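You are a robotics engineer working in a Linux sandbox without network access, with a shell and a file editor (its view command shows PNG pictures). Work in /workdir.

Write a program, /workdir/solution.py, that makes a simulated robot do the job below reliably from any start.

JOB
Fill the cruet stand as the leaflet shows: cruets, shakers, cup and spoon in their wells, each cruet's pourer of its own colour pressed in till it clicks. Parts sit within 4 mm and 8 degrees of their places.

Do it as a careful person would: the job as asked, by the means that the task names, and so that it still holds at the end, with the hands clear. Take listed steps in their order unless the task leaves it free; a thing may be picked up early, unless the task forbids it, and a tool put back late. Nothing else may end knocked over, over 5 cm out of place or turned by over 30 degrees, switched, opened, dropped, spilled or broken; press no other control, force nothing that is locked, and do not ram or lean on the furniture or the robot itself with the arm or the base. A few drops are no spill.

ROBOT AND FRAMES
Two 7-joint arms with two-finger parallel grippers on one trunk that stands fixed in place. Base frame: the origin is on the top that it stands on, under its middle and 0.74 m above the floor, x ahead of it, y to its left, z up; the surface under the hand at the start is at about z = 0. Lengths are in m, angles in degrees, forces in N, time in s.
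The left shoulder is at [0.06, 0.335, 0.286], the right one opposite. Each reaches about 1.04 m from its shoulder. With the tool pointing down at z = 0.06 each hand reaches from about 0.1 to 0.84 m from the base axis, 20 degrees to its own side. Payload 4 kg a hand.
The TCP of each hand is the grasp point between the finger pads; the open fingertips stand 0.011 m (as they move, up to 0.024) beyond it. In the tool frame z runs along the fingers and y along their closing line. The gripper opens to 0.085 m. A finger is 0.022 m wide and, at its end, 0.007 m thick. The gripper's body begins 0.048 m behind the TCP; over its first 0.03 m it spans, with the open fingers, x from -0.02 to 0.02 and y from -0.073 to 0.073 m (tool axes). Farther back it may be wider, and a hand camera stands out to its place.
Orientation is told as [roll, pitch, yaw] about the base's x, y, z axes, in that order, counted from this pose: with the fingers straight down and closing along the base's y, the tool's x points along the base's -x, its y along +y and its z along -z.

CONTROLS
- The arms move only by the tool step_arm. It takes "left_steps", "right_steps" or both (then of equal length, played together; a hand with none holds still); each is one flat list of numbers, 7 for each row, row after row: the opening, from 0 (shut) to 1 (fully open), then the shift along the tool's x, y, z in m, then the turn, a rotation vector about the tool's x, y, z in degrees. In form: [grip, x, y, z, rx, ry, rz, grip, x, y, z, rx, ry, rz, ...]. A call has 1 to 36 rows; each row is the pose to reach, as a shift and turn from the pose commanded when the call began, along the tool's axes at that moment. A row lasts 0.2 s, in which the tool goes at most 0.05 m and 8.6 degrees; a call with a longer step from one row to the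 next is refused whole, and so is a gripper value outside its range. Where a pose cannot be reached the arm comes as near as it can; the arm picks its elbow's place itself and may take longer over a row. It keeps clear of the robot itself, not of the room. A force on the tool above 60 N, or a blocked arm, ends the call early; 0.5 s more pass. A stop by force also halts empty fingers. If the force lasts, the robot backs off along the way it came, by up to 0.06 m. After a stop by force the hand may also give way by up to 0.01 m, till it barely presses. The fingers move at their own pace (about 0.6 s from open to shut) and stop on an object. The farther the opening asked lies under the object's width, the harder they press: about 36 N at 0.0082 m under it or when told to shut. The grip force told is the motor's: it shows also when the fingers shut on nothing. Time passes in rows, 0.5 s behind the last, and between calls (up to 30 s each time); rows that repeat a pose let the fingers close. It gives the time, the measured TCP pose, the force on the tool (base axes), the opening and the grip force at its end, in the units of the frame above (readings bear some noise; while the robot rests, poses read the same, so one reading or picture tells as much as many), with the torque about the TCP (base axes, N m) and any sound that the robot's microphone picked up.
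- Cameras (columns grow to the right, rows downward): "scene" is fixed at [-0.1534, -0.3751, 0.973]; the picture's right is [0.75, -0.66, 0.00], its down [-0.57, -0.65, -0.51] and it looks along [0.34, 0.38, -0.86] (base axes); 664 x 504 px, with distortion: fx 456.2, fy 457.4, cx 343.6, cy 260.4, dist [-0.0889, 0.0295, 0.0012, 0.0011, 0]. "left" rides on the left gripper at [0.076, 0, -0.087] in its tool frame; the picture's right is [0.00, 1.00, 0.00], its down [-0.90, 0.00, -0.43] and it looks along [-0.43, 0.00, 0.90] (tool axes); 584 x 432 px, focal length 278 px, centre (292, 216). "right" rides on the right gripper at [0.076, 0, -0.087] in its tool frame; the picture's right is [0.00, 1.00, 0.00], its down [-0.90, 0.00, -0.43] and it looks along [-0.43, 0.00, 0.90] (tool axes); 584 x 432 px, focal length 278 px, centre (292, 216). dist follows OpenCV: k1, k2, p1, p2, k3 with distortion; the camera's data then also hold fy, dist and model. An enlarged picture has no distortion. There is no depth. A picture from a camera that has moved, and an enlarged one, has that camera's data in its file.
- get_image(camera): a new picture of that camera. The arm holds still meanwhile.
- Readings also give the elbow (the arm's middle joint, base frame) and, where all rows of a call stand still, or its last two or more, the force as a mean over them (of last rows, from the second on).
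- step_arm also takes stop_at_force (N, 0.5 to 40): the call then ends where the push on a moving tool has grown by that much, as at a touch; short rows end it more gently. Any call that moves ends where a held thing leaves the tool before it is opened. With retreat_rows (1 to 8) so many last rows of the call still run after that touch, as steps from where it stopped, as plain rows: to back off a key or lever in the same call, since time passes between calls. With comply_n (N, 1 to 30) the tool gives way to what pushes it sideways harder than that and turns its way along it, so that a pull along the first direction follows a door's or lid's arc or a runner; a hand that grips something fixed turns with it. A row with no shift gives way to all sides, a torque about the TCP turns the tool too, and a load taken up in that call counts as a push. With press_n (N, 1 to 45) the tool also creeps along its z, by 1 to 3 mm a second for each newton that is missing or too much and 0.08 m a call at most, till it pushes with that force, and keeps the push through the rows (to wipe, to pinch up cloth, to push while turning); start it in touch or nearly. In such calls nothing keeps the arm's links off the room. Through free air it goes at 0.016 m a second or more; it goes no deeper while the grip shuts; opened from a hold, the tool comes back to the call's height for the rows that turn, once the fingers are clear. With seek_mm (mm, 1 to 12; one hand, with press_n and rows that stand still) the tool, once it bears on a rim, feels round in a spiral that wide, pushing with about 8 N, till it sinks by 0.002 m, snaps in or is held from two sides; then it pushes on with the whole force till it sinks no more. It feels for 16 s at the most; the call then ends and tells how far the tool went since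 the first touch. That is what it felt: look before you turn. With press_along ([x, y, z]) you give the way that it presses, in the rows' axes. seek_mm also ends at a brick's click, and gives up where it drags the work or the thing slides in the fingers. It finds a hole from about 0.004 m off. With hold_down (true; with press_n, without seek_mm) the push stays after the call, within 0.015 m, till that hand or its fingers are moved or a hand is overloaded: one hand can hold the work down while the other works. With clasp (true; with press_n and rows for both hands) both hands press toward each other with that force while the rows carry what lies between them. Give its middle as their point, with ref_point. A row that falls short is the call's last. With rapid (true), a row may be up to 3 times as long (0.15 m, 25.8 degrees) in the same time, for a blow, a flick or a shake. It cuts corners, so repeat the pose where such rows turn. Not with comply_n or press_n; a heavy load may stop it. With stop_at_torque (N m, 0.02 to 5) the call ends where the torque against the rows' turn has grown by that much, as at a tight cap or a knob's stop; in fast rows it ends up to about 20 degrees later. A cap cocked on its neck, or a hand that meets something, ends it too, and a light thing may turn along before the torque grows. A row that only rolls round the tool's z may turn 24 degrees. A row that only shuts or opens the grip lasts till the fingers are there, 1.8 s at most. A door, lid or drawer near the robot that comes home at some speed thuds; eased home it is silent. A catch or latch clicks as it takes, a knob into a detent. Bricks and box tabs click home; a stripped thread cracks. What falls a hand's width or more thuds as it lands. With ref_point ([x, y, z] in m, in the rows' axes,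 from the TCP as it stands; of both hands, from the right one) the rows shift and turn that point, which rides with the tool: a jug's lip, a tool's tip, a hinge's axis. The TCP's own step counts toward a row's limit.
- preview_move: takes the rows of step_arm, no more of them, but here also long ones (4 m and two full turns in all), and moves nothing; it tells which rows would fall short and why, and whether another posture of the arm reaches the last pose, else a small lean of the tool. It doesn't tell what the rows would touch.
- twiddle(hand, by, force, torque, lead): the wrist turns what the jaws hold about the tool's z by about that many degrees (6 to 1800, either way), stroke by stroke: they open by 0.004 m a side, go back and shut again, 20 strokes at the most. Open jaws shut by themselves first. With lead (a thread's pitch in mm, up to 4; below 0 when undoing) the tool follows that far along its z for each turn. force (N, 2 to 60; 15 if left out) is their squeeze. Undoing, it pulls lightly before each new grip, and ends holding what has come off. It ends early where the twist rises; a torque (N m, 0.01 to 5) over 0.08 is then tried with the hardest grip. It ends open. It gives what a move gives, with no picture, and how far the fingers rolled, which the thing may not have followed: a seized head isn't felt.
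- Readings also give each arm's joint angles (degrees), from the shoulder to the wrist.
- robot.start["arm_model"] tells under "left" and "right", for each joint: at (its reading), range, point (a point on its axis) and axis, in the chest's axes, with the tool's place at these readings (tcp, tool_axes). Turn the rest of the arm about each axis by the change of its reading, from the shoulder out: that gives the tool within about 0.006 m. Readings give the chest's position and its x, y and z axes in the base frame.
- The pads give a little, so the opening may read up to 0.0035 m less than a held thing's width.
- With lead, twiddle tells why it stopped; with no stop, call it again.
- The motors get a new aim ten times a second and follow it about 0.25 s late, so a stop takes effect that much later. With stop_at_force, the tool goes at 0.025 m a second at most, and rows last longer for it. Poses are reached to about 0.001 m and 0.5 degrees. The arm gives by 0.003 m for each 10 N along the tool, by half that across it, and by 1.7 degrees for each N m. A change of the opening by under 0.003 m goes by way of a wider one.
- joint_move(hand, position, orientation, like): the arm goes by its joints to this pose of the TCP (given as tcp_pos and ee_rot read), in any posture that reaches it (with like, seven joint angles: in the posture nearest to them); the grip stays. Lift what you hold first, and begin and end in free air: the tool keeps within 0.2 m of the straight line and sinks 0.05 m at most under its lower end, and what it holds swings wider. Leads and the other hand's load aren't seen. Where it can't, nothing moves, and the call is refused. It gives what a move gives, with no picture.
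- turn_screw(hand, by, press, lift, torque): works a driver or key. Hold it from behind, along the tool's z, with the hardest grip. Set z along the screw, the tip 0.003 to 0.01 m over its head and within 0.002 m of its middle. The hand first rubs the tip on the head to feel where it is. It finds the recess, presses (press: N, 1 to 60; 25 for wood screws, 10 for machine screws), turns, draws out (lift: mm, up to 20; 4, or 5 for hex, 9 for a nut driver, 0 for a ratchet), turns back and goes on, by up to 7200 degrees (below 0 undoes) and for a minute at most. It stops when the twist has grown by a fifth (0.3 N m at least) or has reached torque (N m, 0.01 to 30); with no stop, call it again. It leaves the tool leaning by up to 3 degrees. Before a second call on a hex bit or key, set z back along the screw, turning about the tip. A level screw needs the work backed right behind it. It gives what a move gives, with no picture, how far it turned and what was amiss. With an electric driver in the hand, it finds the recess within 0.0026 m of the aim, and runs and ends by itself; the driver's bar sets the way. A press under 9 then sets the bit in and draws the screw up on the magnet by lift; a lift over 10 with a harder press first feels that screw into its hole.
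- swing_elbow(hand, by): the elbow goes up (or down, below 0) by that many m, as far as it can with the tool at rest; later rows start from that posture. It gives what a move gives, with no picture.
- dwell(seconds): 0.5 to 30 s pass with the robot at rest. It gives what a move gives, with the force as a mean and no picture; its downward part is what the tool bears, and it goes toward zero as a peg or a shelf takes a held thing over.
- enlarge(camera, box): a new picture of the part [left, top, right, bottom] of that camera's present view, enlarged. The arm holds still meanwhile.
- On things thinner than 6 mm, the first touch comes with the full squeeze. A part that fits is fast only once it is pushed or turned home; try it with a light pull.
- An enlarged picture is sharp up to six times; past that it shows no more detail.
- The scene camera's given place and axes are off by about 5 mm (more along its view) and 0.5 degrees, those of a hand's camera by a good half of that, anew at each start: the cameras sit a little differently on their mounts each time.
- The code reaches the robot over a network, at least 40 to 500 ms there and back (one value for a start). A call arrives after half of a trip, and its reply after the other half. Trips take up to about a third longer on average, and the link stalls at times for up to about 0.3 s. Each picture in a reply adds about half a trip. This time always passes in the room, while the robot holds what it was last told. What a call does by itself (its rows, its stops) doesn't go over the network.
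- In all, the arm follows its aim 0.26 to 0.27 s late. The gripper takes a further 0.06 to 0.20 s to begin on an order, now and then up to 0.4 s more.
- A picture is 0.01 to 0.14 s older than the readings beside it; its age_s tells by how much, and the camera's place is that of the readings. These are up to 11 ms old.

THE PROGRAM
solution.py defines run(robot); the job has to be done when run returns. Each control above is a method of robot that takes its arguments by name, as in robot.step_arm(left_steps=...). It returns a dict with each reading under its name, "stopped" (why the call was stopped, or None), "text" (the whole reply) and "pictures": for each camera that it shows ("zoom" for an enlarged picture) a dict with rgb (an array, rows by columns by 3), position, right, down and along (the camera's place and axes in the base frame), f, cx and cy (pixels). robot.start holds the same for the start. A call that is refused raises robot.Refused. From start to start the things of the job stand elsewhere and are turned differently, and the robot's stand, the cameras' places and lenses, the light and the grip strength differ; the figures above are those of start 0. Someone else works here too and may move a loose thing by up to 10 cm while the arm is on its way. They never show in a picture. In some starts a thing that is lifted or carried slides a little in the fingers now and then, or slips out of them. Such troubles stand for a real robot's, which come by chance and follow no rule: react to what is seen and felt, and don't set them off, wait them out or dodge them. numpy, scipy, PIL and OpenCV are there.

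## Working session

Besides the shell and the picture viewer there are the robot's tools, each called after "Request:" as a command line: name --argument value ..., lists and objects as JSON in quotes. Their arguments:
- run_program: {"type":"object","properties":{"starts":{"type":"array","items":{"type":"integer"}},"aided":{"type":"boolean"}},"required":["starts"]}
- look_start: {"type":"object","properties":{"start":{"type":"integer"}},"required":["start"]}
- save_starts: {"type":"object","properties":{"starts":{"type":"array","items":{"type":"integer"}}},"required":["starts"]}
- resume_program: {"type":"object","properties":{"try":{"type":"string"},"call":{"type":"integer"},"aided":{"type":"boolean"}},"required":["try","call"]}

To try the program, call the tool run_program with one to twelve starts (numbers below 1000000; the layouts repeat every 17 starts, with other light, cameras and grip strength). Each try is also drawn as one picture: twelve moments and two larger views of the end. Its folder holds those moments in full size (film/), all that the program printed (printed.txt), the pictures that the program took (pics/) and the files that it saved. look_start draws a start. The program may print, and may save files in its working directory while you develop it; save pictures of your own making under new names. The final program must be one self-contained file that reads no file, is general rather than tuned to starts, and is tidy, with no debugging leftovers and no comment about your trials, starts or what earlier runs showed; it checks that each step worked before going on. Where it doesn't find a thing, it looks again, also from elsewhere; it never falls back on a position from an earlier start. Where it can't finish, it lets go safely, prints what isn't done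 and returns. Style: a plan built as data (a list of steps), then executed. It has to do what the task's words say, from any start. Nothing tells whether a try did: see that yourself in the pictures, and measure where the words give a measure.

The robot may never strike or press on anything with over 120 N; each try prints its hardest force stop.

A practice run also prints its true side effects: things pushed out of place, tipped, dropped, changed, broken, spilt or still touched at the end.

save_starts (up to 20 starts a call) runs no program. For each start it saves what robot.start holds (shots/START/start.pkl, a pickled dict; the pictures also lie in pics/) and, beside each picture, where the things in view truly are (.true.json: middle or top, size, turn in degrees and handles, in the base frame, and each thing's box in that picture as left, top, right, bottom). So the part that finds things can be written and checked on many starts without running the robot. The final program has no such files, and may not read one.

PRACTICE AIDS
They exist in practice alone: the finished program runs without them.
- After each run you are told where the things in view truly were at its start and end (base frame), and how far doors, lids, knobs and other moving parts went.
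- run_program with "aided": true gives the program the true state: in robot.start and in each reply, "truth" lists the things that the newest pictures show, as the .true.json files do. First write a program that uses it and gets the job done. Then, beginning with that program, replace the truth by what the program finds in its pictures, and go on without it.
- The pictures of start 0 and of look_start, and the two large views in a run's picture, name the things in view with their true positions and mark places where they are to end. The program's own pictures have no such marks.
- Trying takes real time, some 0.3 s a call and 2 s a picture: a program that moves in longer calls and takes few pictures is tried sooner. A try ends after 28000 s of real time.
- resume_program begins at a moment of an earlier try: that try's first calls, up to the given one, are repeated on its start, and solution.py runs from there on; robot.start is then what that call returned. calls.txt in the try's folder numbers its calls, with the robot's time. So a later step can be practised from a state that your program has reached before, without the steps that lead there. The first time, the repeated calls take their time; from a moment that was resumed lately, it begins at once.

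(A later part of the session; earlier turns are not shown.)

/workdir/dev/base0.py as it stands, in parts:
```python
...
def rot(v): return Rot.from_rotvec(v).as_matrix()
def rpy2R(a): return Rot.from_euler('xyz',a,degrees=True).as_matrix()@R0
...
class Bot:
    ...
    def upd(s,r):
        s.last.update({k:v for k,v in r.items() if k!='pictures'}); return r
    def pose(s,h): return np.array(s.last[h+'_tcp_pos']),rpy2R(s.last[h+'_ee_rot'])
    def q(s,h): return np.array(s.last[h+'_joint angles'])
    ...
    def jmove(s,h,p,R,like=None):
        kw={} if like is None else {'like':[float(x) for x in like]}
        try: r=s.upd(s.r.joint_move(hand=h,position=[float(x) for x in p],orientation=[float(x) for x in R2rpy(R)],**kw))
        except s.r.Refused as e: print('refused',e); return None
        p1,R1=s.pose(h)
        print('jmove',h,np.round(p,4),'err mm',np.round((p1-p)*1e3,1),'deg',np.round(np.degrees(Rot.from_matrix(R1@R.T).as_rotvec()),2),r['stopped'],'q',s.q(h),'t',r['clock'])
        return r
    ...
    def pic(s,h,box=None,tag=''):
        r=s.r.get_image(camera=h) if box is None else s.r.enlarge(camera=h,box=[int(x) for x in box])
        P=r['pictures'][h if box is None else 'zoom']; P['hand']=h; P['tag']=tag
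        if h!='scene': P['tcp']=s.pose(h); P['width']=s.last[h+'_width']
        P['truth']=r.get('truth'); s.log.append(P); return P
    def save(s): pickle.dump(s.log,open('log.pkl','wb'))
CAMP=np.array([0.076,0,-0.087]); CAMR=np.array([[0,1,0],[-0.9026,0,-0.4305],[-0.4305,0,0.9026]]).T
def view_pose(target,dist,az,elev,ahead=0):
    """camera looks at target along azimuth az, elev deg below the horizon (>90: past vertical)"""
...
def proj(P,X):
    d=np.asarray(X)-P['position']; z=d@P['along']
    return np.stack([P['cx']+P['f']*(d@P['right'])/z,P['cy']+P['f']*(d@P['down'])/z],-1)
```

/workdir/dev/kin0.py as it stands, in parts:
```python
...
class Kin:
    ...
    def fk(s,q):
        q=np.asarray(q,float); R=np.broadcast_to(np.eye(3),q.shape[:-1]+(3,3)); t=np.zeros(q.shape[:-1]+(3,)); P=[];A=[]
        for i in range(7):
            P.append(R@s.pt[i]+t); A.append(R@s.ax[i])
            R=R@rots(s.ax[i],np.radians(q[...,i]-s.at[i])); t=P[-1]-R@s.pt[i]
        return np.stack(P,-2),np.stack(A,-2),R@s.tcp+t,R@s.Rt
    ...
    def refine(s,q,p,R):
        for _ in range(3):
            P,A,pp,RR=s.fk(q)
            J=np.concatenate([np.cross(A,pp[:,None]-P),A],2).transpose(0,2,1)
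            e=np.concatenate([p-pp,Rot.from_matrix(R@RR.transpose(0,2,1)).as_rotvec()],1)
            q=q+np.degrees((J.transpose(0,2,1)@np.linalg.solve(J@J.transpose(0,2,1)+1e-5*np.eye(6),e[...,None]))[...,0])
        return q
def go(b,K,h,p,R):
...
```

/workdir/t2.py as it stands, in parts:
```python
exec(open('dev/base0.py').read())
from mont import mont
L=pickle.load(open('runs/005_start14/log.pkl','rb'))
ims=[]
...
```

View /workdir/tmp/a.png

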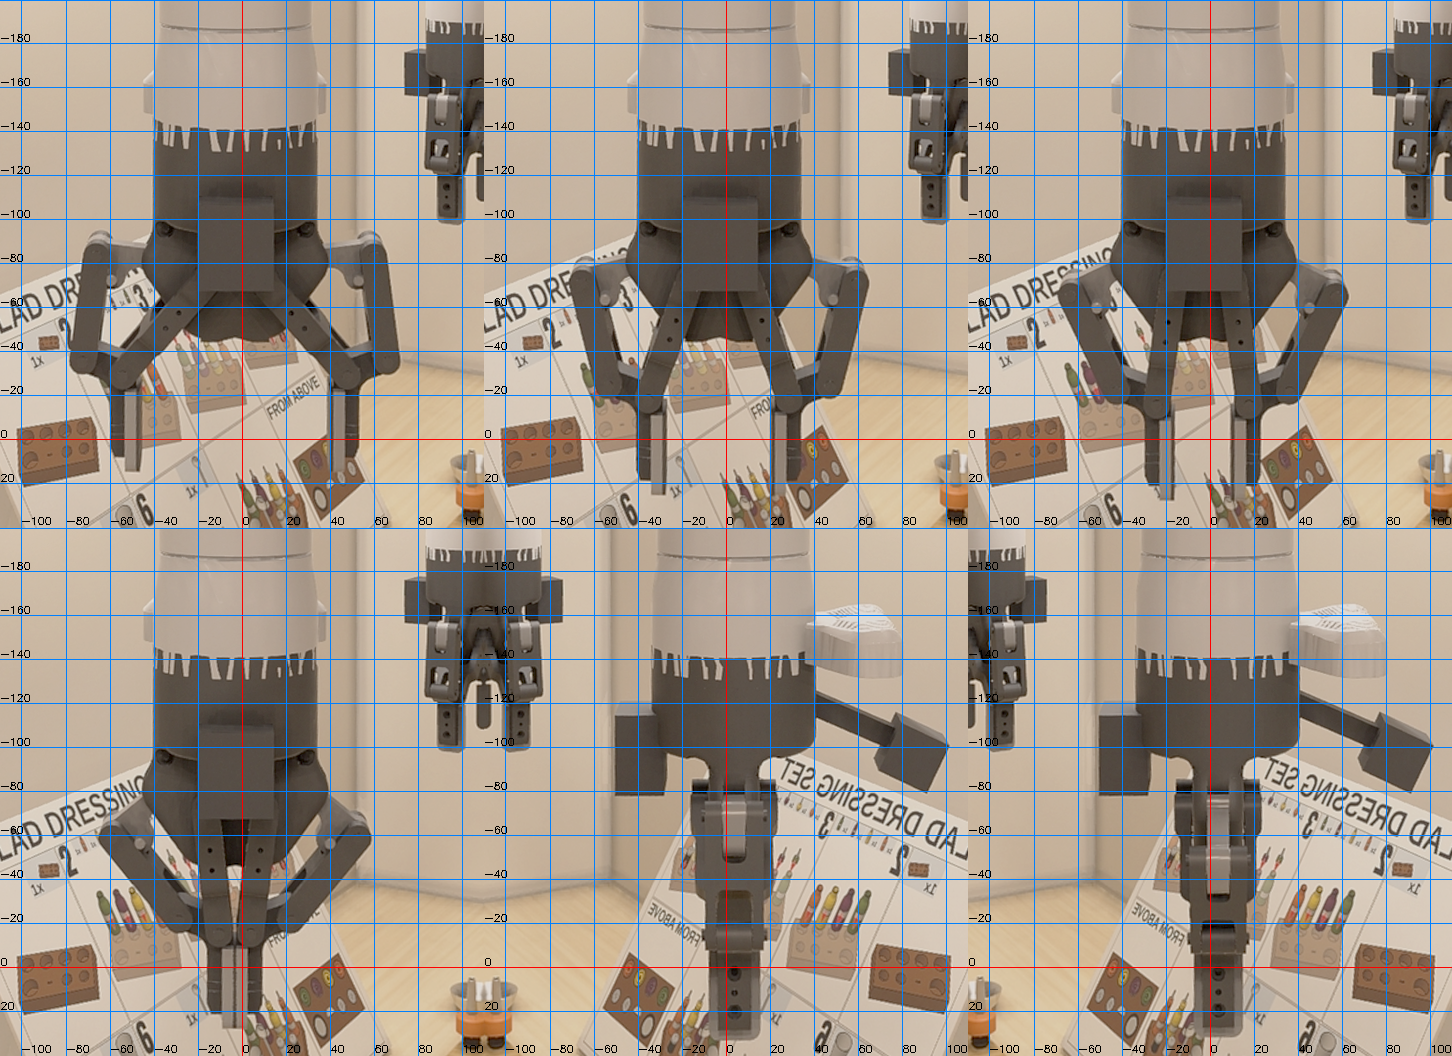

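```bash
cd /workdir; cat > t3.py <<'E'
exec(open('dev/base0.py').read())
L=[P for P in pickle.load(open('runs/005_start14/log.pkl','rb')) if P['tag']=='stand']
P=L[5]; print(P['f'],P['cx'],P['cy'],P['position'],P['along'],L[4]['along'],L[4]['position'])
s=4000; a=np.arange(-0.145,0.145,1/s); b=np.arange(0.085,-0.085,-1/s); A,B=np.meshgrid(a,b); t=np.radians(-87)
X=np.stack([0.235+A*np.cos(t)-B*np.sin(t),0.111+A*np.sin(t)+B*np.cos(t),A*0+0.038],-1)
uv=proj(P,X).astype(np.float32); im=cv2.remap(P['rgb'][:,:,::-1],uv[...,0],uv[...,1],cv2.INTER_CUBIC)
im=(255*(im/255.)**0.7).astype(np.uint8)
for v in np.arange(-0.14,0.145,0.02):
    x=int((v+0.145)*s); cv2.line(im,(x,0),(x,im.shape[0]),(255,128,0),1); cv2.putText(im,str(int(round(v*1e3))),(x,12),0,0.4,(0,0,0),1)
for v in np.arange(-0.08,0.085,0.02):
    y=int((0.085-v)*s); cv2.line(im,(0,y),(im.shape[1],y),(255,128,0),1); cv2.putText(im,str(int(round(v*1e3))),(0,y-2),0,0.4,(0,0,0),1)
cv2.imwrite('tmp/a.png',im)
for P in L[::2]:
    p,R=P['tcp']; print(P['hand'],np.round(R.T@(P['position']-p)*1e3,2),np.round(R.T@P['along'],4),np.round(R.T@P['right'],4),P['f'],P['cx'],P['cy'],P['rgb'].shape)
E
python3 t3.py
```

```text
406.3 294.9 305.0 [0.233  0.1107 0.3369] [-0.206  -0.0045 -0.9785] [-0.2061 -0.004  -0.9785] [0.2329 0.1107 0.3368]
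left [ 78.06  -0.5  -86.09] [-0.4289 -0.0013  0.9034] [-5.0e-04  1.0e+00  1.2e-03] 278.4 292.0 216.0 (432, 584, 3)
left [ 76.05  -1.7  -85.67] [-0.4315 -0.0011  0.9021] [4.0e-04 1.0e+00 1.3e-03] 278.4 292.0 216.0 (432, 584, 3)
left [ 73.92   0.94 -86.54] [-0.4304  0.0021  0.9026] [ 9.0e-04  1.0e+00 -1.9e-03] 278.4 292.0 216.0 (432, 584, 3)
left [ 76.88   1.79 -85.4 ] [-0.4305  0.0016  0.9026] [-6.0e-04  1.0e+00 -2.1e-03] 278.4 292.0 216.0 (432, 584, 3)
left [ 77.78   0.56 -85.65] [-4.295e-01 -5.000e-04  9.031e-01] [3.e-04 1.e+00 6.e-04] 278.4 292.0 216.0 (432, 584, 3)
right [ 76.04  -0.62 -87.07] [-4.287e-01 -1.000e-04  9.035e-01] [-1.e-04  1.e+00  0.e+00] 278.4 292.0 216.0 (432, 584, 3)
right [ 76.75  -0.41 -86.98] [-4.302e-01  7.000e-04  9.028e-01] [-6.0e-04  1.0e+00 -1.2e-03] 278.4 292.0 216.0 (432, 584, 3)
right [ 76.78   0.5  -86.36] [-0.4315  0.001   0.9021] [-0.0012  1.     -0.0017] 278.4 292.0 216.0 (432, 584, 3)
right [ 76.15   0.46 -86.98] [-0.4308 -0.0011  0.9024] [5.0e-04 1.0e+00 1.4e-03] 278.4 292.0 216.0 (432, 584, 3)
```

View /workdir/tmp/a.png

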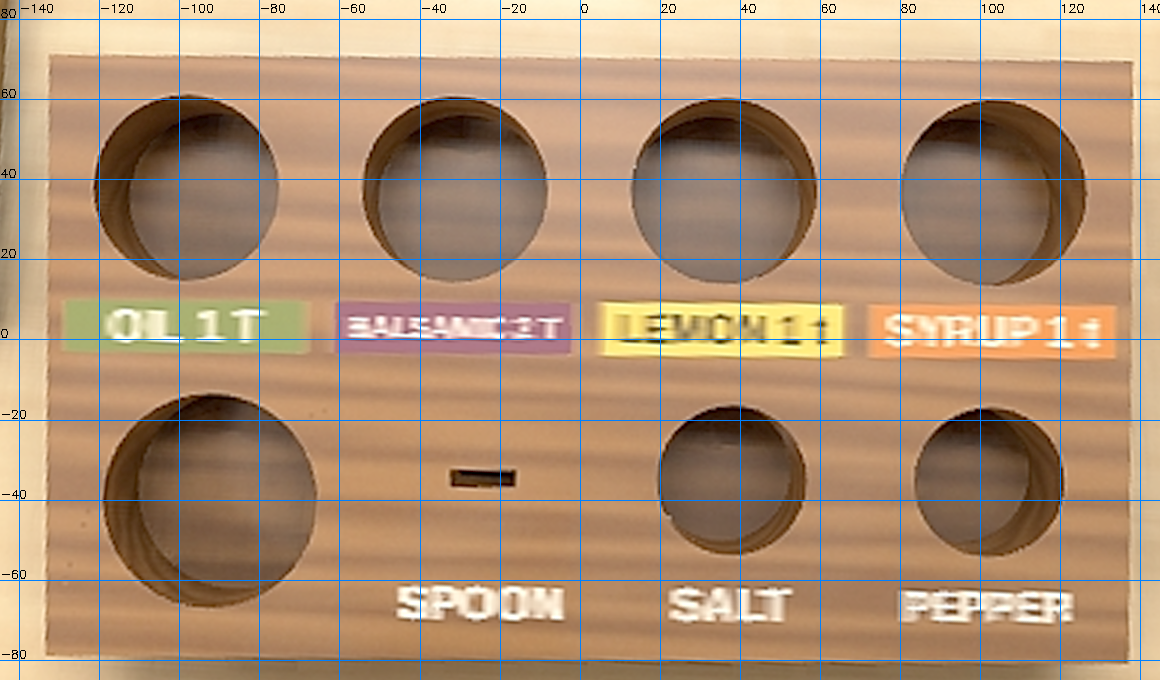

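```bash
cd /workdir; cat > t4.py <<'E'
exec(open('dev/base0.py').read())
from scipy.optimize import least_squares
from scipy.ndimage import map_coordinates
np.set_printoptions(precision=3,suppress=True,linewidth=150)
L=[P for P in pickle.load(open('runs/005_start14/log.pkl','rb')) if P['tag']=='stand'][1::2]
G0=np.array([[-100.5,42,23],[-33.5,42,23],[33.5,42,23],[100.5,42,23],[-94.5,-36,26.5],[36,-30.5,18.5],[100,-30.5,18.5]])/1e3
def model(g,box):
    X=[];N=[];I=[]
    a=np.linspace(0,2*np.pi,48,endpoint=False); n=np.stack([np.cos(a),np.sin(a),0*a],1)
    for x,y,r in g: X.append(n*r+[x,y,0.038]); N.append(n)
    t=np.linspace(-0.9,0.9,30)
    for s in(-1,1):
        X.append(np.stack([t*box[0],0*t+s*box[1],0*t+0.038],1)); N.append(np.tile([0,s,0.],(30,1)))
        X.append(np.stack([0*t+s*box[0],t*box[1],0*t+0.038],1)); N.append(np.tile([s,0,0.],(30,1)))
    t=np.linspace(-0.7,0.7,8)
    for s in(-1,1):
        X.append(np.stack([box[2]+t*box[4],0*t+box[3]+s*box[5],0*t+0.038],1)); N.append(np.tile([0,s,0.],(8,1)))
        X.append(np.stack([box[2]+0*t+s*box[4],t*box[5]*0.5+box[3],0*t+0.038],1)); N.append(np.tile([s,0,0.],(8,1)))
    return np.vstack(X),np.vstack(N)
B0=np.array([0.135,0.075,-0.026,-0.030,0.008,0.002])
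def cam(P,c,mode):
    R=np.stack([P['right'],P['down'],P['along']],1); p=P['position']
    if mode=='tcp': tp,tR=P['tcp']; R=tR@CAMR; p=tp+tR@CAMP
    return p+R@c[:3]+c[6:9],rot(c[9:12])@R@rot(c[3:6]),P['f']*(1+c[12])
def pr(P,C,X):
    d=(X-C[0])@C[1]; return np.array([P['cx'],P['cy']])+C[2]*d[:,:2]/d[:,2:]
def unpack(x): return x[:3],x[3:16],x[16:29],G0+x[29:50].reshape(7,3),B0+x[50:56]
def pts(x,P,mode):
    s,cl,cr,g,b=unpack(x); X,N=model(g,b); Rs=rot([0,0,np.radians(-87)+s[2]]); X=X@Rs.T+[0.235+s[0],0.111+s[1],0]; N=N@Rs.T
    C=cam(P,cl if P['hand']=='left' else cr,mode); u=pr(P,C,X); n=pr(P,C,X+N*1e-4)-u
    return u,n/np.linalg.norm(n,axis=1)[:,None],X,N,C
for mode,free in (('given',list(range(6))),('given',list(range(9))),('given',list(range(13))),('tcp',list(range(6)))):
    x=np.zeros(56); idx=[0,1,2]+[3+i for i in free]+[16+i for i in free]+list(range(29,56))
    for rng in (10,6,3,2,2):
        obs=[]
        for P in L:
            u,n,X,N,C=pts(x,P,mode); t=np.arange(-rng,rng+.01,0.25); g=cv2.GaussianBlur(P['rgb'].astype(np.float32).mean(2),(0,0),0.7)
            S=u[:,None]+n[:,None]*t[None,:,None]; f=lambda S:map_coordinates(g,[S[...,1]-0.5,S[...,0]-0.5],order=3,mode='nearest')
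            d=f(S+n[:,None]*0.5)-f(S-n[:,None]*0.5); k=d.argmax(1); m=d.max(1)
            ok=(m>5)&(k>0)&(k<len(t)-1)
            ok[336:456]&=(((C[0]-X)*N).sum(1)<0)[336:456]
            obs.append((u+n*t[k][:,None],n,ok))
        def res(y):
            z=x.copy(); z[idx]=y; r=[]
            for P,(o,n,ok) in zip(L,obs): r.append((((pts(z,P,mode)[0]-o)*n).sum(1))[ok])
            return np.concatenate(r+[y*10])
        sol=least_squares(res,x[idx],loss='soft_l1',f_scale=0.2,x_scale=1e-3); x[idx]=sol.x
    s,cl,cr,g,b=unpack(x); r=res(x[idx])
    print(mode,len(free),'med',np.median(np.abs(r)),'stand',s*[1e3,1e3,57.3])
    sc=np.array([1e3]*3+[57.3]*3+[1e3]*3+[57.3]*3+[100]); print(cl*sc); print(cr*sc)
    if len(free)==9 or mode=='tcp': print((g*1e3).ravel(),b*1e3)
for P in L:
    tp,tR=P['tcp']; R=np.stack([P['right'],P['down'],P['along']],1)
    print(P['hand'],(P['position']-tp-tR@CAMP)*1e3,np.degrees(Rot.from_matrix(R@(tR@CAMR).T).as_rotvec()))
E
time python3 t4.py
```

```text
given 6 med 0.2282008240056036 stand [ 1.246 -0.503 -0.213]
[-1.711 -4.902 -2.139 -0.496  0.007 -0.182  0.     0.     0.     0.     0.     0.     0.   ]
[ 9.538 -0.759  0.73  -0.402 -1.893 -0.348  0.     0.     0.     0.     0.     0.     0.   ]
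given 9 med 0.019493557827098613 stand [-0.202 -0.36  -0.075]
[-1.56  -4.257  2.138 -0.203  0.006 -0.295  1.158  0.371  1.41   0.     0.     0.     0.   ]
[-2.73   0.43   3.726 -0.119  0.053 -0.232 -0.961 -0.006  0.642  0.     0.     0.     0.   ]
[-100.458   41.209   23.041  -33.529   41.182   23.051   33.389   41.162   23.072  100.31    41.157   23.064  -94.035  -36.738   26.647   35.88
  -30.752   18.557   99.828  -30.766   18.564] [134.837  74.148 -26.097 -30.714   8.064   2.039]
given 13 med 0.010713620850473459 stand [-0.505 -0.291 -0.405]
[-0.441 -3.935  3.79  -0.157 -0.287  0.072  1.893  0.443  1.755 -0.009  0.083  0.127 -0.644]
[-2.471  0.474  3.463 -0.133 -0.078  0.1   -1.384 -0.152  0.478  0.028 -0.12   0.048 -0.149]
tcp 6 med 0.24750923689121557 stand [ 0.075  0.359 -0.759]
[ 1.025 -4.332  2.027 -0.181 -0.504  0.189  0.     0.     0.     0.     0.     0.     0.   ]
[-2.136  0.403  3.073 -0.088 -0.184  0.383  0.     0.     0.     0.     0.     0.     0.   ]
[-100.438   41.7     23.057  -33.506   41.692   23.054   33.428   41.71    23.075  100.36    41.768   23.058  -93.886  -36.259   26.643   35.971
  -30.213   18.538   99.912  -30.155   18.54 ] [134.887  74.706 -25.974 -30.244   8.053   2.05 ]
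left [-1.84  -0.501 -1.137] [-0.067  0.122 -0.014]
left [-1.693 -0.188 -1.334] [-0.064  0.08   0.007]
left [-1.811 -0.945 -0.831] [-0.142 -0.01   0.05 ]
left [-1.785 -1.233 -1.344] [ 0.003  0.109 -0.054]
left [-1.545 -0.737 -1.637] [-0.07   0.014  0.032]
right [ 0.273 -0.56   0.163] [-0.054  0.101 -0.005]
right [ 0.512 -0.731  0.156] [-0.018  0.051 -0.05 ]
right [ 0.91  -0.5   -0.538] [-0.089  0.059 -0.101]
right [ 0.457  0.139 -0.137] [-0.028  0.085  0.009]
real	0m21.128s
user	0m34.802s
sys	0m0.108s
```

```bash
cd /workdir; df -h . | tail -1; cat dev/base0.py dev/kin0.py > solution.py; cat >> solution.py <<'E'
def run(robot):
    np.set_printoptions(precision=3,suppress=True,linewidth=200)
    b=Bot(robot); K={h:Kin(robot.start,h) for h in ('left','right')}
    h='left'
    def rep(tag,p,R):
        p1,R1=b.pose(h); print(tag,np.round((p1-p)*1e3,1),np.round(np.degrees(Rot.from_matrix(R1@R.T).as_rotvec()),2),'F',b.last[h+'_ft_force'],b.last[h+'_torque'],b.last['clock'])
    def camoff():
        r=robot.get_image(camera=h); P=r['pictures'][h]; tp,tR=b.pose(h); R=np.stack([P['right'],P['down'],P['along']],1)
        print('cam',(P['position']-tp-tR@CAMP)*1e3,np.degrees(Rot.from_matrix(R@(tR@CAMR).T).as_rotvec()),[k for k in r if k not in('truth',)][:8])
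    def rel(d,R,n=1,hold=0,w=(0,0,0),**kw):
        d=R.T@np.array(d,float); w=R.T@np.array(w,float); rows=[]
        for i in list(range(1,n+1))+[n]*hold: rows+=[1,*(d*i/n),*(w*i/n)]
        return b.upd(robot.step_arm(left_steps=[float(x) for x in rows],**kw))
    for p,R in ((np.array([0.35,0.1,0.25]),rpy2R([0,0,180])),(np.array([0.3,0.0,0.25]),rpy2R([0,30,90]))):
        go(b,K,h,p,R); rep('arr',p,R)
        for i in range(3): b.upd(robot.dwell(seconds=0.5)); rep('dwell',p,R)
        camoff()
        rel([0,0,0],R,3); rep('zero',p,R)
        for d in ([0.0005,0,0],[0.0005,0,0],[0,0.001,0],[-0.002,0,0],[0,0,-0.03],[0,0,-0.01],[0,0,-0.01],[0,0,0.05]):
            rel(d,R,3); p=p+d; rep(str(d),p,R)
            b.upd(robot.dwell(seconds=0.5)); rep('   dwell',p,R)
        camoff()
    Q=[]
    go(b,K,h,np.array([0.35,0.1,0.3]),rpy2R([0,0,180])); R=rpy2R([0,0,180]); p=np.array([0.35,0.1,0.3])
    for d,w in (([0,0.3,0],[0,0,0]),([0.1,0.1,0],[0,0,0]),([-0.15,-0.5,0],[0,0,0]),([0,0,0],[0,0,60]),([0,0.1,0],[0,30,0]),([0.1,0.3,0],[0,0,0]),([0,-0.3,0],[0,0,0]),([0,0.3,0],[0,0,0])):
        q0=b.q(h); t0=b.last['clock']; n=int(max(np.linalg.norm(d)/0.045,np.linalg.norm(w)/8))+1
        rel(d,R,n,w=w); Q.append((q0,p,R,d,w,b.q(h))); p=p+d; R=rot(np.radians(w))@R; rep('big',p,R); print(q0,b.q(h),n*0.2,b.last['clock']-t0,b.last['left_elbow'])
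    pickle.dump(Q,open('Q.pkl','wb'))
E
```

```text
/dev/vda        252G  1.5G   80G   2% /
```

Request:
run_program --starts '[14]'

```text
start 14: the program ran to its end; ended at 90 s after 55 calls; force stops 0; side effects: none; picture: runs/006_start14/film.png
truly, at the start (base frame, m): cruet stand middle [0.235, 0.111, 0.019], turned -87.0 degrees; oil cruet middle [0.351, 0.381, 0.071], turned 152.0 degrees; balsamic cruet middle [0.275, 0.589, 0.059], turned -76.0 degrees; lemon cruet middle [0.52, 0.604, 0.022], turned -2.0 degrees; syrup cruet middle [0.453, 0.248, 0.059], turned 0.0 degrees; steel mixing cup middle [0.199, -0.317, 0.028], turned -129.0 degrees; steel tablespoon middle [0.464, -0.236, 0.008], turned -55.0 degrees; salt shaker middle [0.168, 0.379, 0.017], turned -89.0 degrees; pepper shaker middle [0.344, 0.466, 0.047], turned -45.0 degrees; green pourer middle [0.204, -0.084, 0.029], turned 133.0 degrees; purple pourer middle [0.424, -0.33, 0.029], turned -171.0 degrees; yellow pourer middle [0.398, -0.206, 0.041], turned -141.0 degrees; orange pourer middle [0.466, -0.108, 0.041], turned -124.0 degrees; drying board middle [0.356, -0.187, 0.018], turned -90.0 degrees; leaflet middle [0.626, 0.119, 0.133], turned -89.0 degrees; bamboo board middle [0.356, 0.403, 0.006], turned -90.0 degrees
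truly, at the end (base frame, m): cruet stand middle [0.235, 0.111, 0.019], turned -87.0 degrees; oil cruet middle [0.351, 0.381, 0.071], turned 152.0 degrees; balsamic cruet middle [0.275, 0.589, 0.059], turned -76.0 degrees; lemon cruet middle [0.52, 0.604, 0.022], turned -2.0 degrees; syrup cruet middle [0.453, 0.248, 0.059], turned 0.0 degrees; steel mixing cup middle [0.199, -0.317, 0.028], turned -129.0 degrees; steel tablespoon middle [0.464, -0.236, 0.008], turned -55.0 degrees; salt shaker middle [0.168, 0.379, 0.017], turned -89.0 degrees; pepper shaker middle [0.344, 0.466, 0.047], turned -45.0 degrees; green pourer middle [0.204, -0.084, 0.029], turned 133.0 degrees; purple pourer middle [0.424, -0.33, 0.029], turned -171.0 degrees; yellow pourer middle [0.398, -0.206, 0.041], turned -141.0 degrees; orange pourer middle [0.466, -0.108, 0.041], turned -124.0 degrees; bamboo board middle [0.356, 0.403, 0.006], turned -90.0 degrees; drying board middle [0.356, -0.187, 0.018], turned -90.0 degrees; leaflet middle [0.626, 0.119, 0.133], turned -89.0 degrees
.    0.17 -0.2 ] F [0.8, 0.5, -0.8] [-0.02, 0.02, -0.02] 56.7
[0, 0, -0.01] [ 0.5  0.2 -0.4] [ 0.1   0.17 -0.2 ] F [-0.4, 0.2, -0.5] [0.03, 0.0, -0.03] 57.9
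   dwell [0.5 0.1 0. ] [ 0.    0.17 -0.2 ] F [-0.9, 0.5, 0.3] [0.01, 0.02, 0.01] 59.0
[0, 0, 0.05] [ 0.2 -0.1 -0.5] [ 0.    0.09 -0.15] F [-0.3, 0.4, 0.7] [0.0, -0.01, -0.01] 60.3
   dwell [ 0.2  0.  -1. ] [ 0.1   0.17 -0.2 ] F [-0.5, 0.0, 0.2] [0.0, 0.02, 0.0] 61.4
cam [-1.864 -1.384 -1.005] [-0.099  0.027  0.029] ['stopped', 'text', 'taken', 'pictures']
jmove left [0.35 0.1  0.3 ] err mm [-0.5 -0.1  0. ] deg [-0.2  0.   0. ] None q [ 63.7   9.6  30.5  98.4  -5.3  73.2 -32. ] t 68.4
   like [ 64.7   9.8  31.7  98.3  -5.4  73.4 -31.9] dq max 118.0 6 dt 7.0 real 2.6
big [1.1 0.1 0.3] [-0.2  0.  -0.1] F [-0.2, -0.4, 0.9] [0.01, 0.01, 0.0] 71.2
[ 63.7   9.6  30.5  98.4  -5.3  73.2 -32. ] [ 36.9  -1.7  50.3 109.1   1.2  72.1  13.1] 1.4000000000000001 2.799999999999997 [0.0555, 0.3425, 0.7069]
big [-0.5  0.   1. ] [-0.2  0.  -0.1] F [0.9, -0.3, -0.2] [0.0, 0.01, 0.02] 73.4
[ 36.9  -1.7  50.3 109.1   1.2  72.1  13.1] [ 14.8  22.1  56.1  89.1 -18.7  78.9  43.1] 0.8 2.200000000000003 [0.2195, 0.2964, 0.6759]
big [1.4 0.6 0.3] [ 0.  -0.1  0.1] F [0.1, 0.2, 0.2] [0.03, 0.0, 0.01] 77.2
[ 14.8  22.1  56.1  89.1 -18.7  78.9  43.1] [ 79.6  15.5  34.2  91.9  -8.9  75.3 -44.2] 2.4000000000000004 3.799999999999997 [0.0889, 0.2159, 0.6865]
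big [0.2 0.6 0.3] [-0.22  0.01  0.  ] F [-0.3, 0.1, -0.1] [-0.02, 0.02, -0.01] 80.2
[ 79.6  15.5  34.2  91.9  -8.9  75.3 -44.2] [  88.2   17.    46.4   92.4  -12.8   75.9 -100.1] 1.6 3.0 [0.0721, 0.2015, 0.6901]
big [0.1 0.2 0.3] [-0.18 -0.09 -0.19] F [-0.6, -0.3, 0.7] [0.04, -0.02, -0.02] 81.7
[  88.2   17.    46.4   92.4  -12.8   75.9 -100.1] [ 59.9  26.3  45.3  88.6 -25.3 102.5 -71.5] 0.8 1.5 [0.1601, 0.169, 0.661]
big [0.2 0.9 0.3] [-0.09  0.09 -0.04] F [-0.7, -0.4, 0.4] [-0.02, 0.02, 0.0] 84.1
[ 59.9  26.3  45.3  88.6 -25.3 102.5 -71.5] [ 20.3  33.6  49.6  79.4 -10.7 104.8 -30. ] 1.6 2.3999999999999915 [0.2867, 0.2542, 0.6341]
big [0.7 2.1 0.5] [-0.    0.04 -0.04] F [0.0, 0.6, -0.4] [0.0, 0.02, -0.03] 86.9
[ 20.3  33.6  49.6  79.4 -10.7 104.8 -30. ] [ 47.   38.6  44.3  68.6 -29.3 112.4 -66.3] 1.4000000000000001 2.8000000000000114 [0.2463, 0.14, 0.6098]
big [0.7 0.  0.3] [-0.    0.04 -0.04] F [0.0, -0.3, -0.4] [0.01, 0.0, -0.01] 89.7
[ 47.   38.6  44.3  68.6 -29.3 112.4 -66.3] [ 20.   33.3  48.7  79.3 -10.4 104.7 -30.6] 1.4000000000000001 2.799999999999997 [0.282, 0.2555, 0.6366]
```

```bash
cd /workdir; cat $(ls -d runs/* | tail -1)/printed.txt | grep -v like | cut -c1-190
```

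```text
jmove left [0.35 0.1  0.25] err mm [-0.5 -0.5  0.1] deg [ 0.2 -0.1 -0.2] None q [ 76.4  14.6  47.5 105.1 -11.6  65.4 -24.8] t 7.4
arr [-0.5 -0.5  0.1] [ 0.2 -0.1 -0.2] F [-0.1, -0.5, 0.2] [0.01, -0.02, 0.01] 7.4
dwell [-0.3 -0.4  0. ] [ 0.2 -0.1 -0.1] F [0.0, 0.3, 0.0] [-0.01, 0.0, 0.03] 8.6
dwell [-0.3 -0.4  0.1] [ 0.2 -0.1 -0.1] F [-0.4, 0.2, 0.0] [-0.01, -0.02, -0.02] 9.7
dwell [-0.3 -0.4  0.1] [ 0.2 -0.1 -0.1] F [0.7, 0.3, 0.1] [-0.03, -0.01, -0.01] 10.8
cam [-1.447 -0.664 -1.532] [-0.039  0.082 -0.015] ['stopped', 'text', 'taken', 'pictures']
zero [-0.4 -0.4  0.1] [ 0.2 -0.1 -0.1] F [-0.6, 0.0, -0.5] [0.02, 0.01, 0.03] 12.2
[0.0005, 0, 0] [ 0.1 -0.1  0. ] [ 0.2 -0.1 -0.1] F [-0.8, -0.3, -0.6] [0.0, 0.0, -0.02] 13.5
   dwell [ 0.1 -0.1 -0.1] [ 0.2 -0.1 -0.1] F [-0.7, -0.5, 0.2] [-0.02, 0.02, -0.05] 14.6
[0.0005, 0, 0] [-0.4 -0.1 -0.1] [ 0.2 -0.1 -0.1] F [-0.4, -0.6, 0.1] [0.05, 0.0, -0.01] 15.9
   dwell [-0.4 -0.1 -0.1] [ 0.2 -0.1 -0.1] F [-1.1, -1.1, -0.1] [0.02, -0.02, -0.02] 17.0
[0, 0.001, 0] [ 0.4  0.1 -0.3] [ 0.2 -0.1 -0.1] F [0.1, 0.5, 0.9] [0.03, 0.01, 0.01] 18.2
   dwell [ 0.4  0.1 -0.3] [ 0.2 -0.1 -0.1] F [-0.1, 0.1, -1.2] [-0.02, 0.01, -0.02] 19.4
[-0.002, 0, 0] [ 0.  -0.4 -0.3] [ 0.2 -0.1 -0.1] F [0.3, 0.0, -0.5] [-0.03, 0.01, 0.0] 20.6
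   dwell [ 0.1 -0.4 -0.3] [ 0.2 -0.1 -0.1] F [0.8, 0.4, -0.4] [0.01, -0.03, -0.01] 21.7
[0, 0, -0.03] [-0.2  0.8 -0.4] [ 0.2 -0.  -0.1] F [-0.2, -0.4, -0.4] [-0.04, -0.01, 0.02] 23.0
   dwell [-0.2  0.4 -0.4] [ 0.2 -0.1 -0.1] F [-0.9, -0.1, -0.8] [0.0, 0.02, 0.0] 24.1
[0, 0, -0.01] [-0.7  0.2  0. ] [ 0.2 -0.  -0.1] F [0.0, 0.0, -0.3] [-0.01, 0.02, 0.0] 25.3
   dwell [-0.7  0.1  0.3] [ 0.2 -0.1 -0.1] F [0.4, -0.8, -0.2] [-0.01, 0.04, -0.01] 26.5
[0, 0, -0.01] [-0.3  0.5 -0.1] [ 0.2 -0.  -0.1] F [0.8, 0.2, 0.0] [-0.02, -0.05, 0.01] 27.7
   dwell [-0.2  0.4  0.1] [ 0.2 -0.1 -0.1] F [0.3, -0.8, 0.7] [0.03, 0.01, 0.01] 28.8
[0, 0, 0.05] [-0.5  0.7  0.2] [ 0.1 -0.1 -0.1] F [0.2, -1.1, 0.3] [0.01, 0.0, -0.02] 30.1
   dwell [-0.4  0.6 -0.3] [ 0.2 -0.1 -0.1] F [0.7, -0.2, -0.8] [-0.01, -0.03, -0.03] 31.2
cam [-1.347 -0.564 -1.232] [-0.047  0.082 -0.012] ['stopped', 'text', 'taken', 'pictures']
jmove left [0.3  0.   0.25] err mm [-0.3  0.3 -0.1] deg [ 0.1   0.17 -0.3 ] None q [ 73.7   6.5  42.1 121.3 -43.4  45.6  86.7] t 37.7
arr [-0.3  0.3 -0.1] [ 0.1   0.17 -0.3 ] F [-0.7, 0.0, -0.3] [-0.01, 0.01, 0.0] 37.7
dwell [-0.1  0.4  0. ] [ 0.    0.17 -0.2 ] F [-0.8, 0.0, 0.2] [-0.01, 0.01, 0.0] 38.9
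dwell [-0.1  0.4  0. ] [ 0.1   0.17 -0.2 ] F [0.1, 0.2, 0.6] [0.02, 0.01, 0.01] 40.0
dwell [-0.1  0.4  0. ] [ 0.1   0.17 -0.2 ] F [-0.2, -0.9, -0.1] [0.03, -0.01, -0.01] 41.1
cam [-1.764 -1.084 -1.005] [-0.084  0.026  0.017] ['stopped', 'text', 'taken', 'pictures']
zero [-0.1  0.4  0. ] [ 0.1   0.17 -0.2 ] F [-1.1, 0.7, 0.8] [0.03, 0.0, 0.02] 42.5
[0.0005, 0, 0] [-0.6  0.4  0. ] [ 0.1   0.17 -0.2 ] F [-0.4, 0.0, -0.4] [-0.05, 0.01, -0.05] 43.8
   dwell [-0.6  0.4  0. ] [ 0.1   0.17 -0.2 ] F [-0.5, 0.3, -0.1] [0.0, -0.01, -0.02] 44.9
[0.0005, 0, 0] [ 0.4 -0.4  0.2] [ 0.1   0.17 -0.2 ] F [1.0, 1.3, 0.3] [0.01, -0.03, 0.02] 46.1
   dwell [ 0.4 -0.4  0.2] [ 0.1   0.17 -0.2 ] F [0.0, -0.1, 0.1] [-0.01, -0.01, 0.0] 47.2
[0, 0.001, 0] [ 0.  -0.5  0.2] [ 0.    0.17 -0.2 ] F [-0.3, 0.3, 0.2] [0.01, 0.03, -0.03] 48.5
   dwell [ 0.  -0.5  0.1] [ 0.1   0.17 -0.2 ] F [-0.2, 0.1, 0.4] [0.0, -0.01, 0.03] 49.6
[-0.002, 0, 0] [-0.3 -0.3 -0.3] [ 0.    0.17 -0.2 ] F [-0.7, 0.5, 0.1] [-0.03, -0.02, -0.03] 50.8
   dwell [-0.1 -0.2 -0.2] [ 0.1   0.17 -0.2 ] F [1.0, -0.1, -0.2] [-0.01, 0.03, 0.0] 52.0
[0, 0, -0.03] [-0.2  0.4 -0.1] [ 0.1   0.17 -0.2 ] F [-0.1, -0.2, -0.4] [-0.01, 0.04, 0.01] 53.2
   dwell [-0.2  0.4 -0.1] [ 0.1   0.17 -0.2 ] F [0.1, -1.0, 0.9] [0.05, -0.01, -0.03] 54.3
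[0, 0, -0.01] [-0.1  0.7 -0.2] [ 0.1   0.17 -0.2 ] F [-0.1, -0.2, -0.2] [0.02, -0.02, 0.01] 55.5
   dwell [0.3 0.6 0.3] [ 0.    0.17 -0.2 ] F [0.8, 0.5, -0.8] [-0.02, 0.02, -0.02] 56.7
[0, 0, -0.01] [ 0.5  0.2 -0.4] [ 0.1   0.17 -0.2 ] F [-0.4, 0.2, -0.5] [0.03, 0.0, -0.03] 57.9
   dwell [0.5 0.1 0. ] [ 0.    0.17 -0.2 ] F [-0.9, 0.5, 0.3] [0.01, 0.02, 0.01] 59.0
[0, 0, 0.05] [ 0.2 -0.1 -0.5] [ 0.    0.09 -0.15] F [-0.3, 0.4, 0.7] [0.0, -0.01, -0.01] 60.3
   dwell [ 0.2  0.  -1. ] [ 0.1   0.17 -0.2 ] F [-0.5, 0.0, 0.2] [0.0, 0.02, 0.0] 61.4
cam [-1.864 -1.384 -1.005] [-0.099  0.027  0.029] ['stopped', 'text', 'taken', 'pictures']
jmove left [0.35 0.1  0.3 ] err mm [-0.5 -0.1  0. ] deg [-0.2  0.   0. ] None q [ 63.7   9.6  30.5  98.4  -5.3  73.2 -32. ] t 68.4
big [1.1 0.1 0.3] [-0.2  0.  -0.1] F [-0.2, -0.4, 0.9] [0.01, 0.01, 0.0] 71.2
[ 63.7   9.6  30.5  98.4  -5.3  73.2 -32. ] [ 36.9  -1.7  50.3 109.1   1.2  72.1  13.1] 1.4000000000000001 2.799999999999997 [0.0555, 0.3425, 0.7069]
big [-0.5  0.   1. ] [-0.2  0.  -0.1] F [0.9, -0.3, -0.2] [0.0, 0.01, 0.02] 73.4
[ 36.9  -1.7  50.3 109.1   1.2  72.1  13.1] [ 14.8  22.1  56.1  89.1 -18.7  78.9  43.1] 0.8 2.200000000000003 [0.2195, 0.2964, 0.6759]
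big [1.4 0.6 0.3] [ 0.  -0.1  0.1] F [0.1, 0.2, 0.2] [0.03, 0.0, 0.01] 77.2
[ 14.8  22.1  56.1  89.1 -18.7  78.9  43.1] [ 79.6  15.5  34.2  91.9  -8.9  75.3 -44.2] 2.4000000000000004 3.799999999999997 [0.0889, 0.2159, 0.6865]
big [0.2 0.6 0.3] [-0.22  0.01  0.  ] F [-0.3, 0.1, -0.1] [-0.02, 0.02, -0.01] 80.2
[ 79.6  15.5  34.2  91.9  -8.9  75.3 -44.2] [  88.2   17.    46.4   92.4  -12.8   75.9 -100.1] 1.6 3.0 [0.0721, 0.2015, 0.6901]
big [0.1 0.2 0.3] [-0.18 -0.09 -0.19] F [-0.6, -0.3, 0.7] [0.04, -0.02, -0.02] 81.7
[  88.2   17.    46.4   92.4  -12.8   75.9 -100.1] [ 59.9  26.3  45.3  88.6 -25.3 102.5 -71.5] 0.8 1.5 [0.1601, 0.169, 0.661]
big [0.2 0.9 0.3] [-0.09  0.09 -0.04] F [-0.7, -0.4, 0.4] [-0.02, 0.02, 0.0] 84.1
[ 59.9  26.3  45.3  88.6 -25.3 102.5 -71.5] [ 20.3  33.6  49.6  79.4 -10.7 104.8 -30. ] 1.6 2.3999999999999915 [0.2867, 0.2542, 0.6341]
big [0.7 2.1 0.5] [-0.    0.04 -0.04] F [0.0, 0.6, -0.4] [0.0, 0.02, -0.03] 86.9
[ 20.3  33.6  49.6  79.4 -10.7 104.8 -30. ] [ 47.   38.6  44.3  68.6 -29.3 112.4 -66.3] 1.4000000000000001 2.8000000000000114 [0.2463, 0.14, 0.6098]
big [0.7 0.  0.3] [-0.    0.04 -0.04] F [0.0, -0.3, -0.4] [0.01, 0.0, -0.01] 89.7
[ 47.   38.6  44.3  68.6 -29.3 112.4 -66.3] [ 20.   33.3  48.7  79.3 -10.4 104.7 -30.6] 1.4000000000000001 2.799999999999997 [0.282, 0.2555, 0.6366]
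```

```bash
cd /workdir; cat > t5.py <<'E'
exec(open('dev/base0.py').read()); exec(open('dev/kin0.py').read())
np.set_printoptions(precision=1,suppress=True,linewidth=150)
st=pickle.load(open('shots/14/start.pkl','rb')); k=Kin(st,'left')
for q0,p,R,d,w,q1 in pickle.load(open('runs/006_start14/Q.pkl','rb')):
    q=q0[None]
    for t in np.linspace(0,1,21)[1:]: q=k.refine(q,p+np.array(d)*t,rot(np.radians(w)*t)@R)
    print(q[0],q1,(k.fk(q[0])[0][3]-k.fk(q1)[0][3])*1e3)
E
python3 t5.py
cat dev/base0.py dev/kin0.py > solution.py; cat >> solution.py <<'E'
def run(robot):
    w=time.time()
    b=Bot(robot); K={h:Kin(robot.start,h) for h in ('left','right')}
    T={t['name']:t for t in robot.start['truth']}
    def view(h,p,R,tag,box=None):
        if go(b,K,h,p,R):
            b.upd(robot.dwell(seconds=0.5)); P=b.pic(h,box,tag=tag); P['q']={a:b.q(a) for a in K}; T.update({t['name']:t for t in P['truth']}); return P
    def camview(h,c,az,el):
        p,R=view_pose(c,0,az,el); return view(h,p,R,'survey')
    for x,y in ((0.56,0.08),(0.38,0.15),(0.38,0.5),(0.56,0.45)): camview('left',[x,y,0.52],180,62 if x>0.5 else 80)
    for x,y in ((0.56,-0.33),(0.38,-0.36),(0.38,-0.12),(0.56,-0.05)): camview('right',[x,y,0.52],180,62 if x>0.5 else 80)
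    c=np.array(T['cruet stand']['centre'])+[0,0,0.019]
    for h,azs,names in (('right',(180,-90,90),('steel mixing cup','steel tablespoon','green pourer','purple pourer','yellow pourer','orange pourer')),('left',(180,90,-90),('salt shaker','pepper shaker','oil cruet','balsamic cruet','lemon cruet','syrup cruet'))):
        for a,dist,el in zip(azs,(0.42,0.3,0.33),(85,75,65)):
            p,R=view_pose(c,dist,a,el,ahead=12); view(h,p,R,'stand')
        for n in names:
            if n not in T: continue
            c1=np.array(T[n]['centre'])
            for a,el in ((180,80),(180,60),(135,65),(-135,65),(-90,65),(90,65)):
                p,R=view_pose(c1,0.26,a,el,ahead=8)
                if p[1]<-0.42 or (p-0.3*R[:,2])[1]<-0.41 or (p[0]>0.5 and p[2]<0.2 and abs(p[1]-T['leaflet']['centre'][1])<0.3) or p[2]<0.17: continue
                if view(h,p,R,n,[292-135,177-100,292+135,177+100]): break
        if h=='right': go(b,K,'right',[0.38,-0.36,0.36],rpy2R([0,0,180]))
    print('real',time.time()-w)
    b.save(); pickle.dump(T,open('truth.pkl','wb'))
E
```

```text
[ 41.6  -2.4  54.3 109.4   2.   72.   12. ] [ 36.9  -1.7  50.3 109.1   1.2  72.1  13.1] [-2.4  3.5 -0.1]
[ 14.1  21.7  54.4  89.2 -17.8  78.3  42. ] [ 14.8  22.1  56.1  89.1 -18.7  78.9  43.1] [-2.6  2.7  1.3]
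[ 80.5  15.6  35.2  91.9  -9.2  75.4 -43.9] [ 79.6  15.5  34.2  91.9  -8.9  75.3 -44.2] [-1.5 -1.5 -0.3]
[  87.9   17.1   45.8   92.2  -12.5   76.  -100.3] [  88.2   17.    46.4   92.4  -12.8   75.9 -100.1] [ 0.6 -0.5 -0.2]
[ 59.5  26.2  44.6  88.5 -25.2 102.5 -72. ] [ 59.9  26.3  45.3  88.6 -25.3 102.5 -71.5] [0.9 1.2 0.3]
[ 20.4  33.4  49.3  79.6 -10.6 104.6 -30.3] [ 20.3  33.6  49.6  79.4 -10.7 104.8 -30. ] [-1.1  0.1  0.8]
[ 47.7  38.9  45.5  68.7 -29.9 112.6 -66.1] [ 47.   38.6  44.3  68.6 -29.3 112.4 -66.3] [-1.3 -3.5 -1.3]
[ 20.1  33.2  48.7  79.6 -10.4 104.5 -30.7] [ 20.   33.3  48.7  79.3 -10.4 104.7 -30.6] [-0.4 -0.1  0.2]
```

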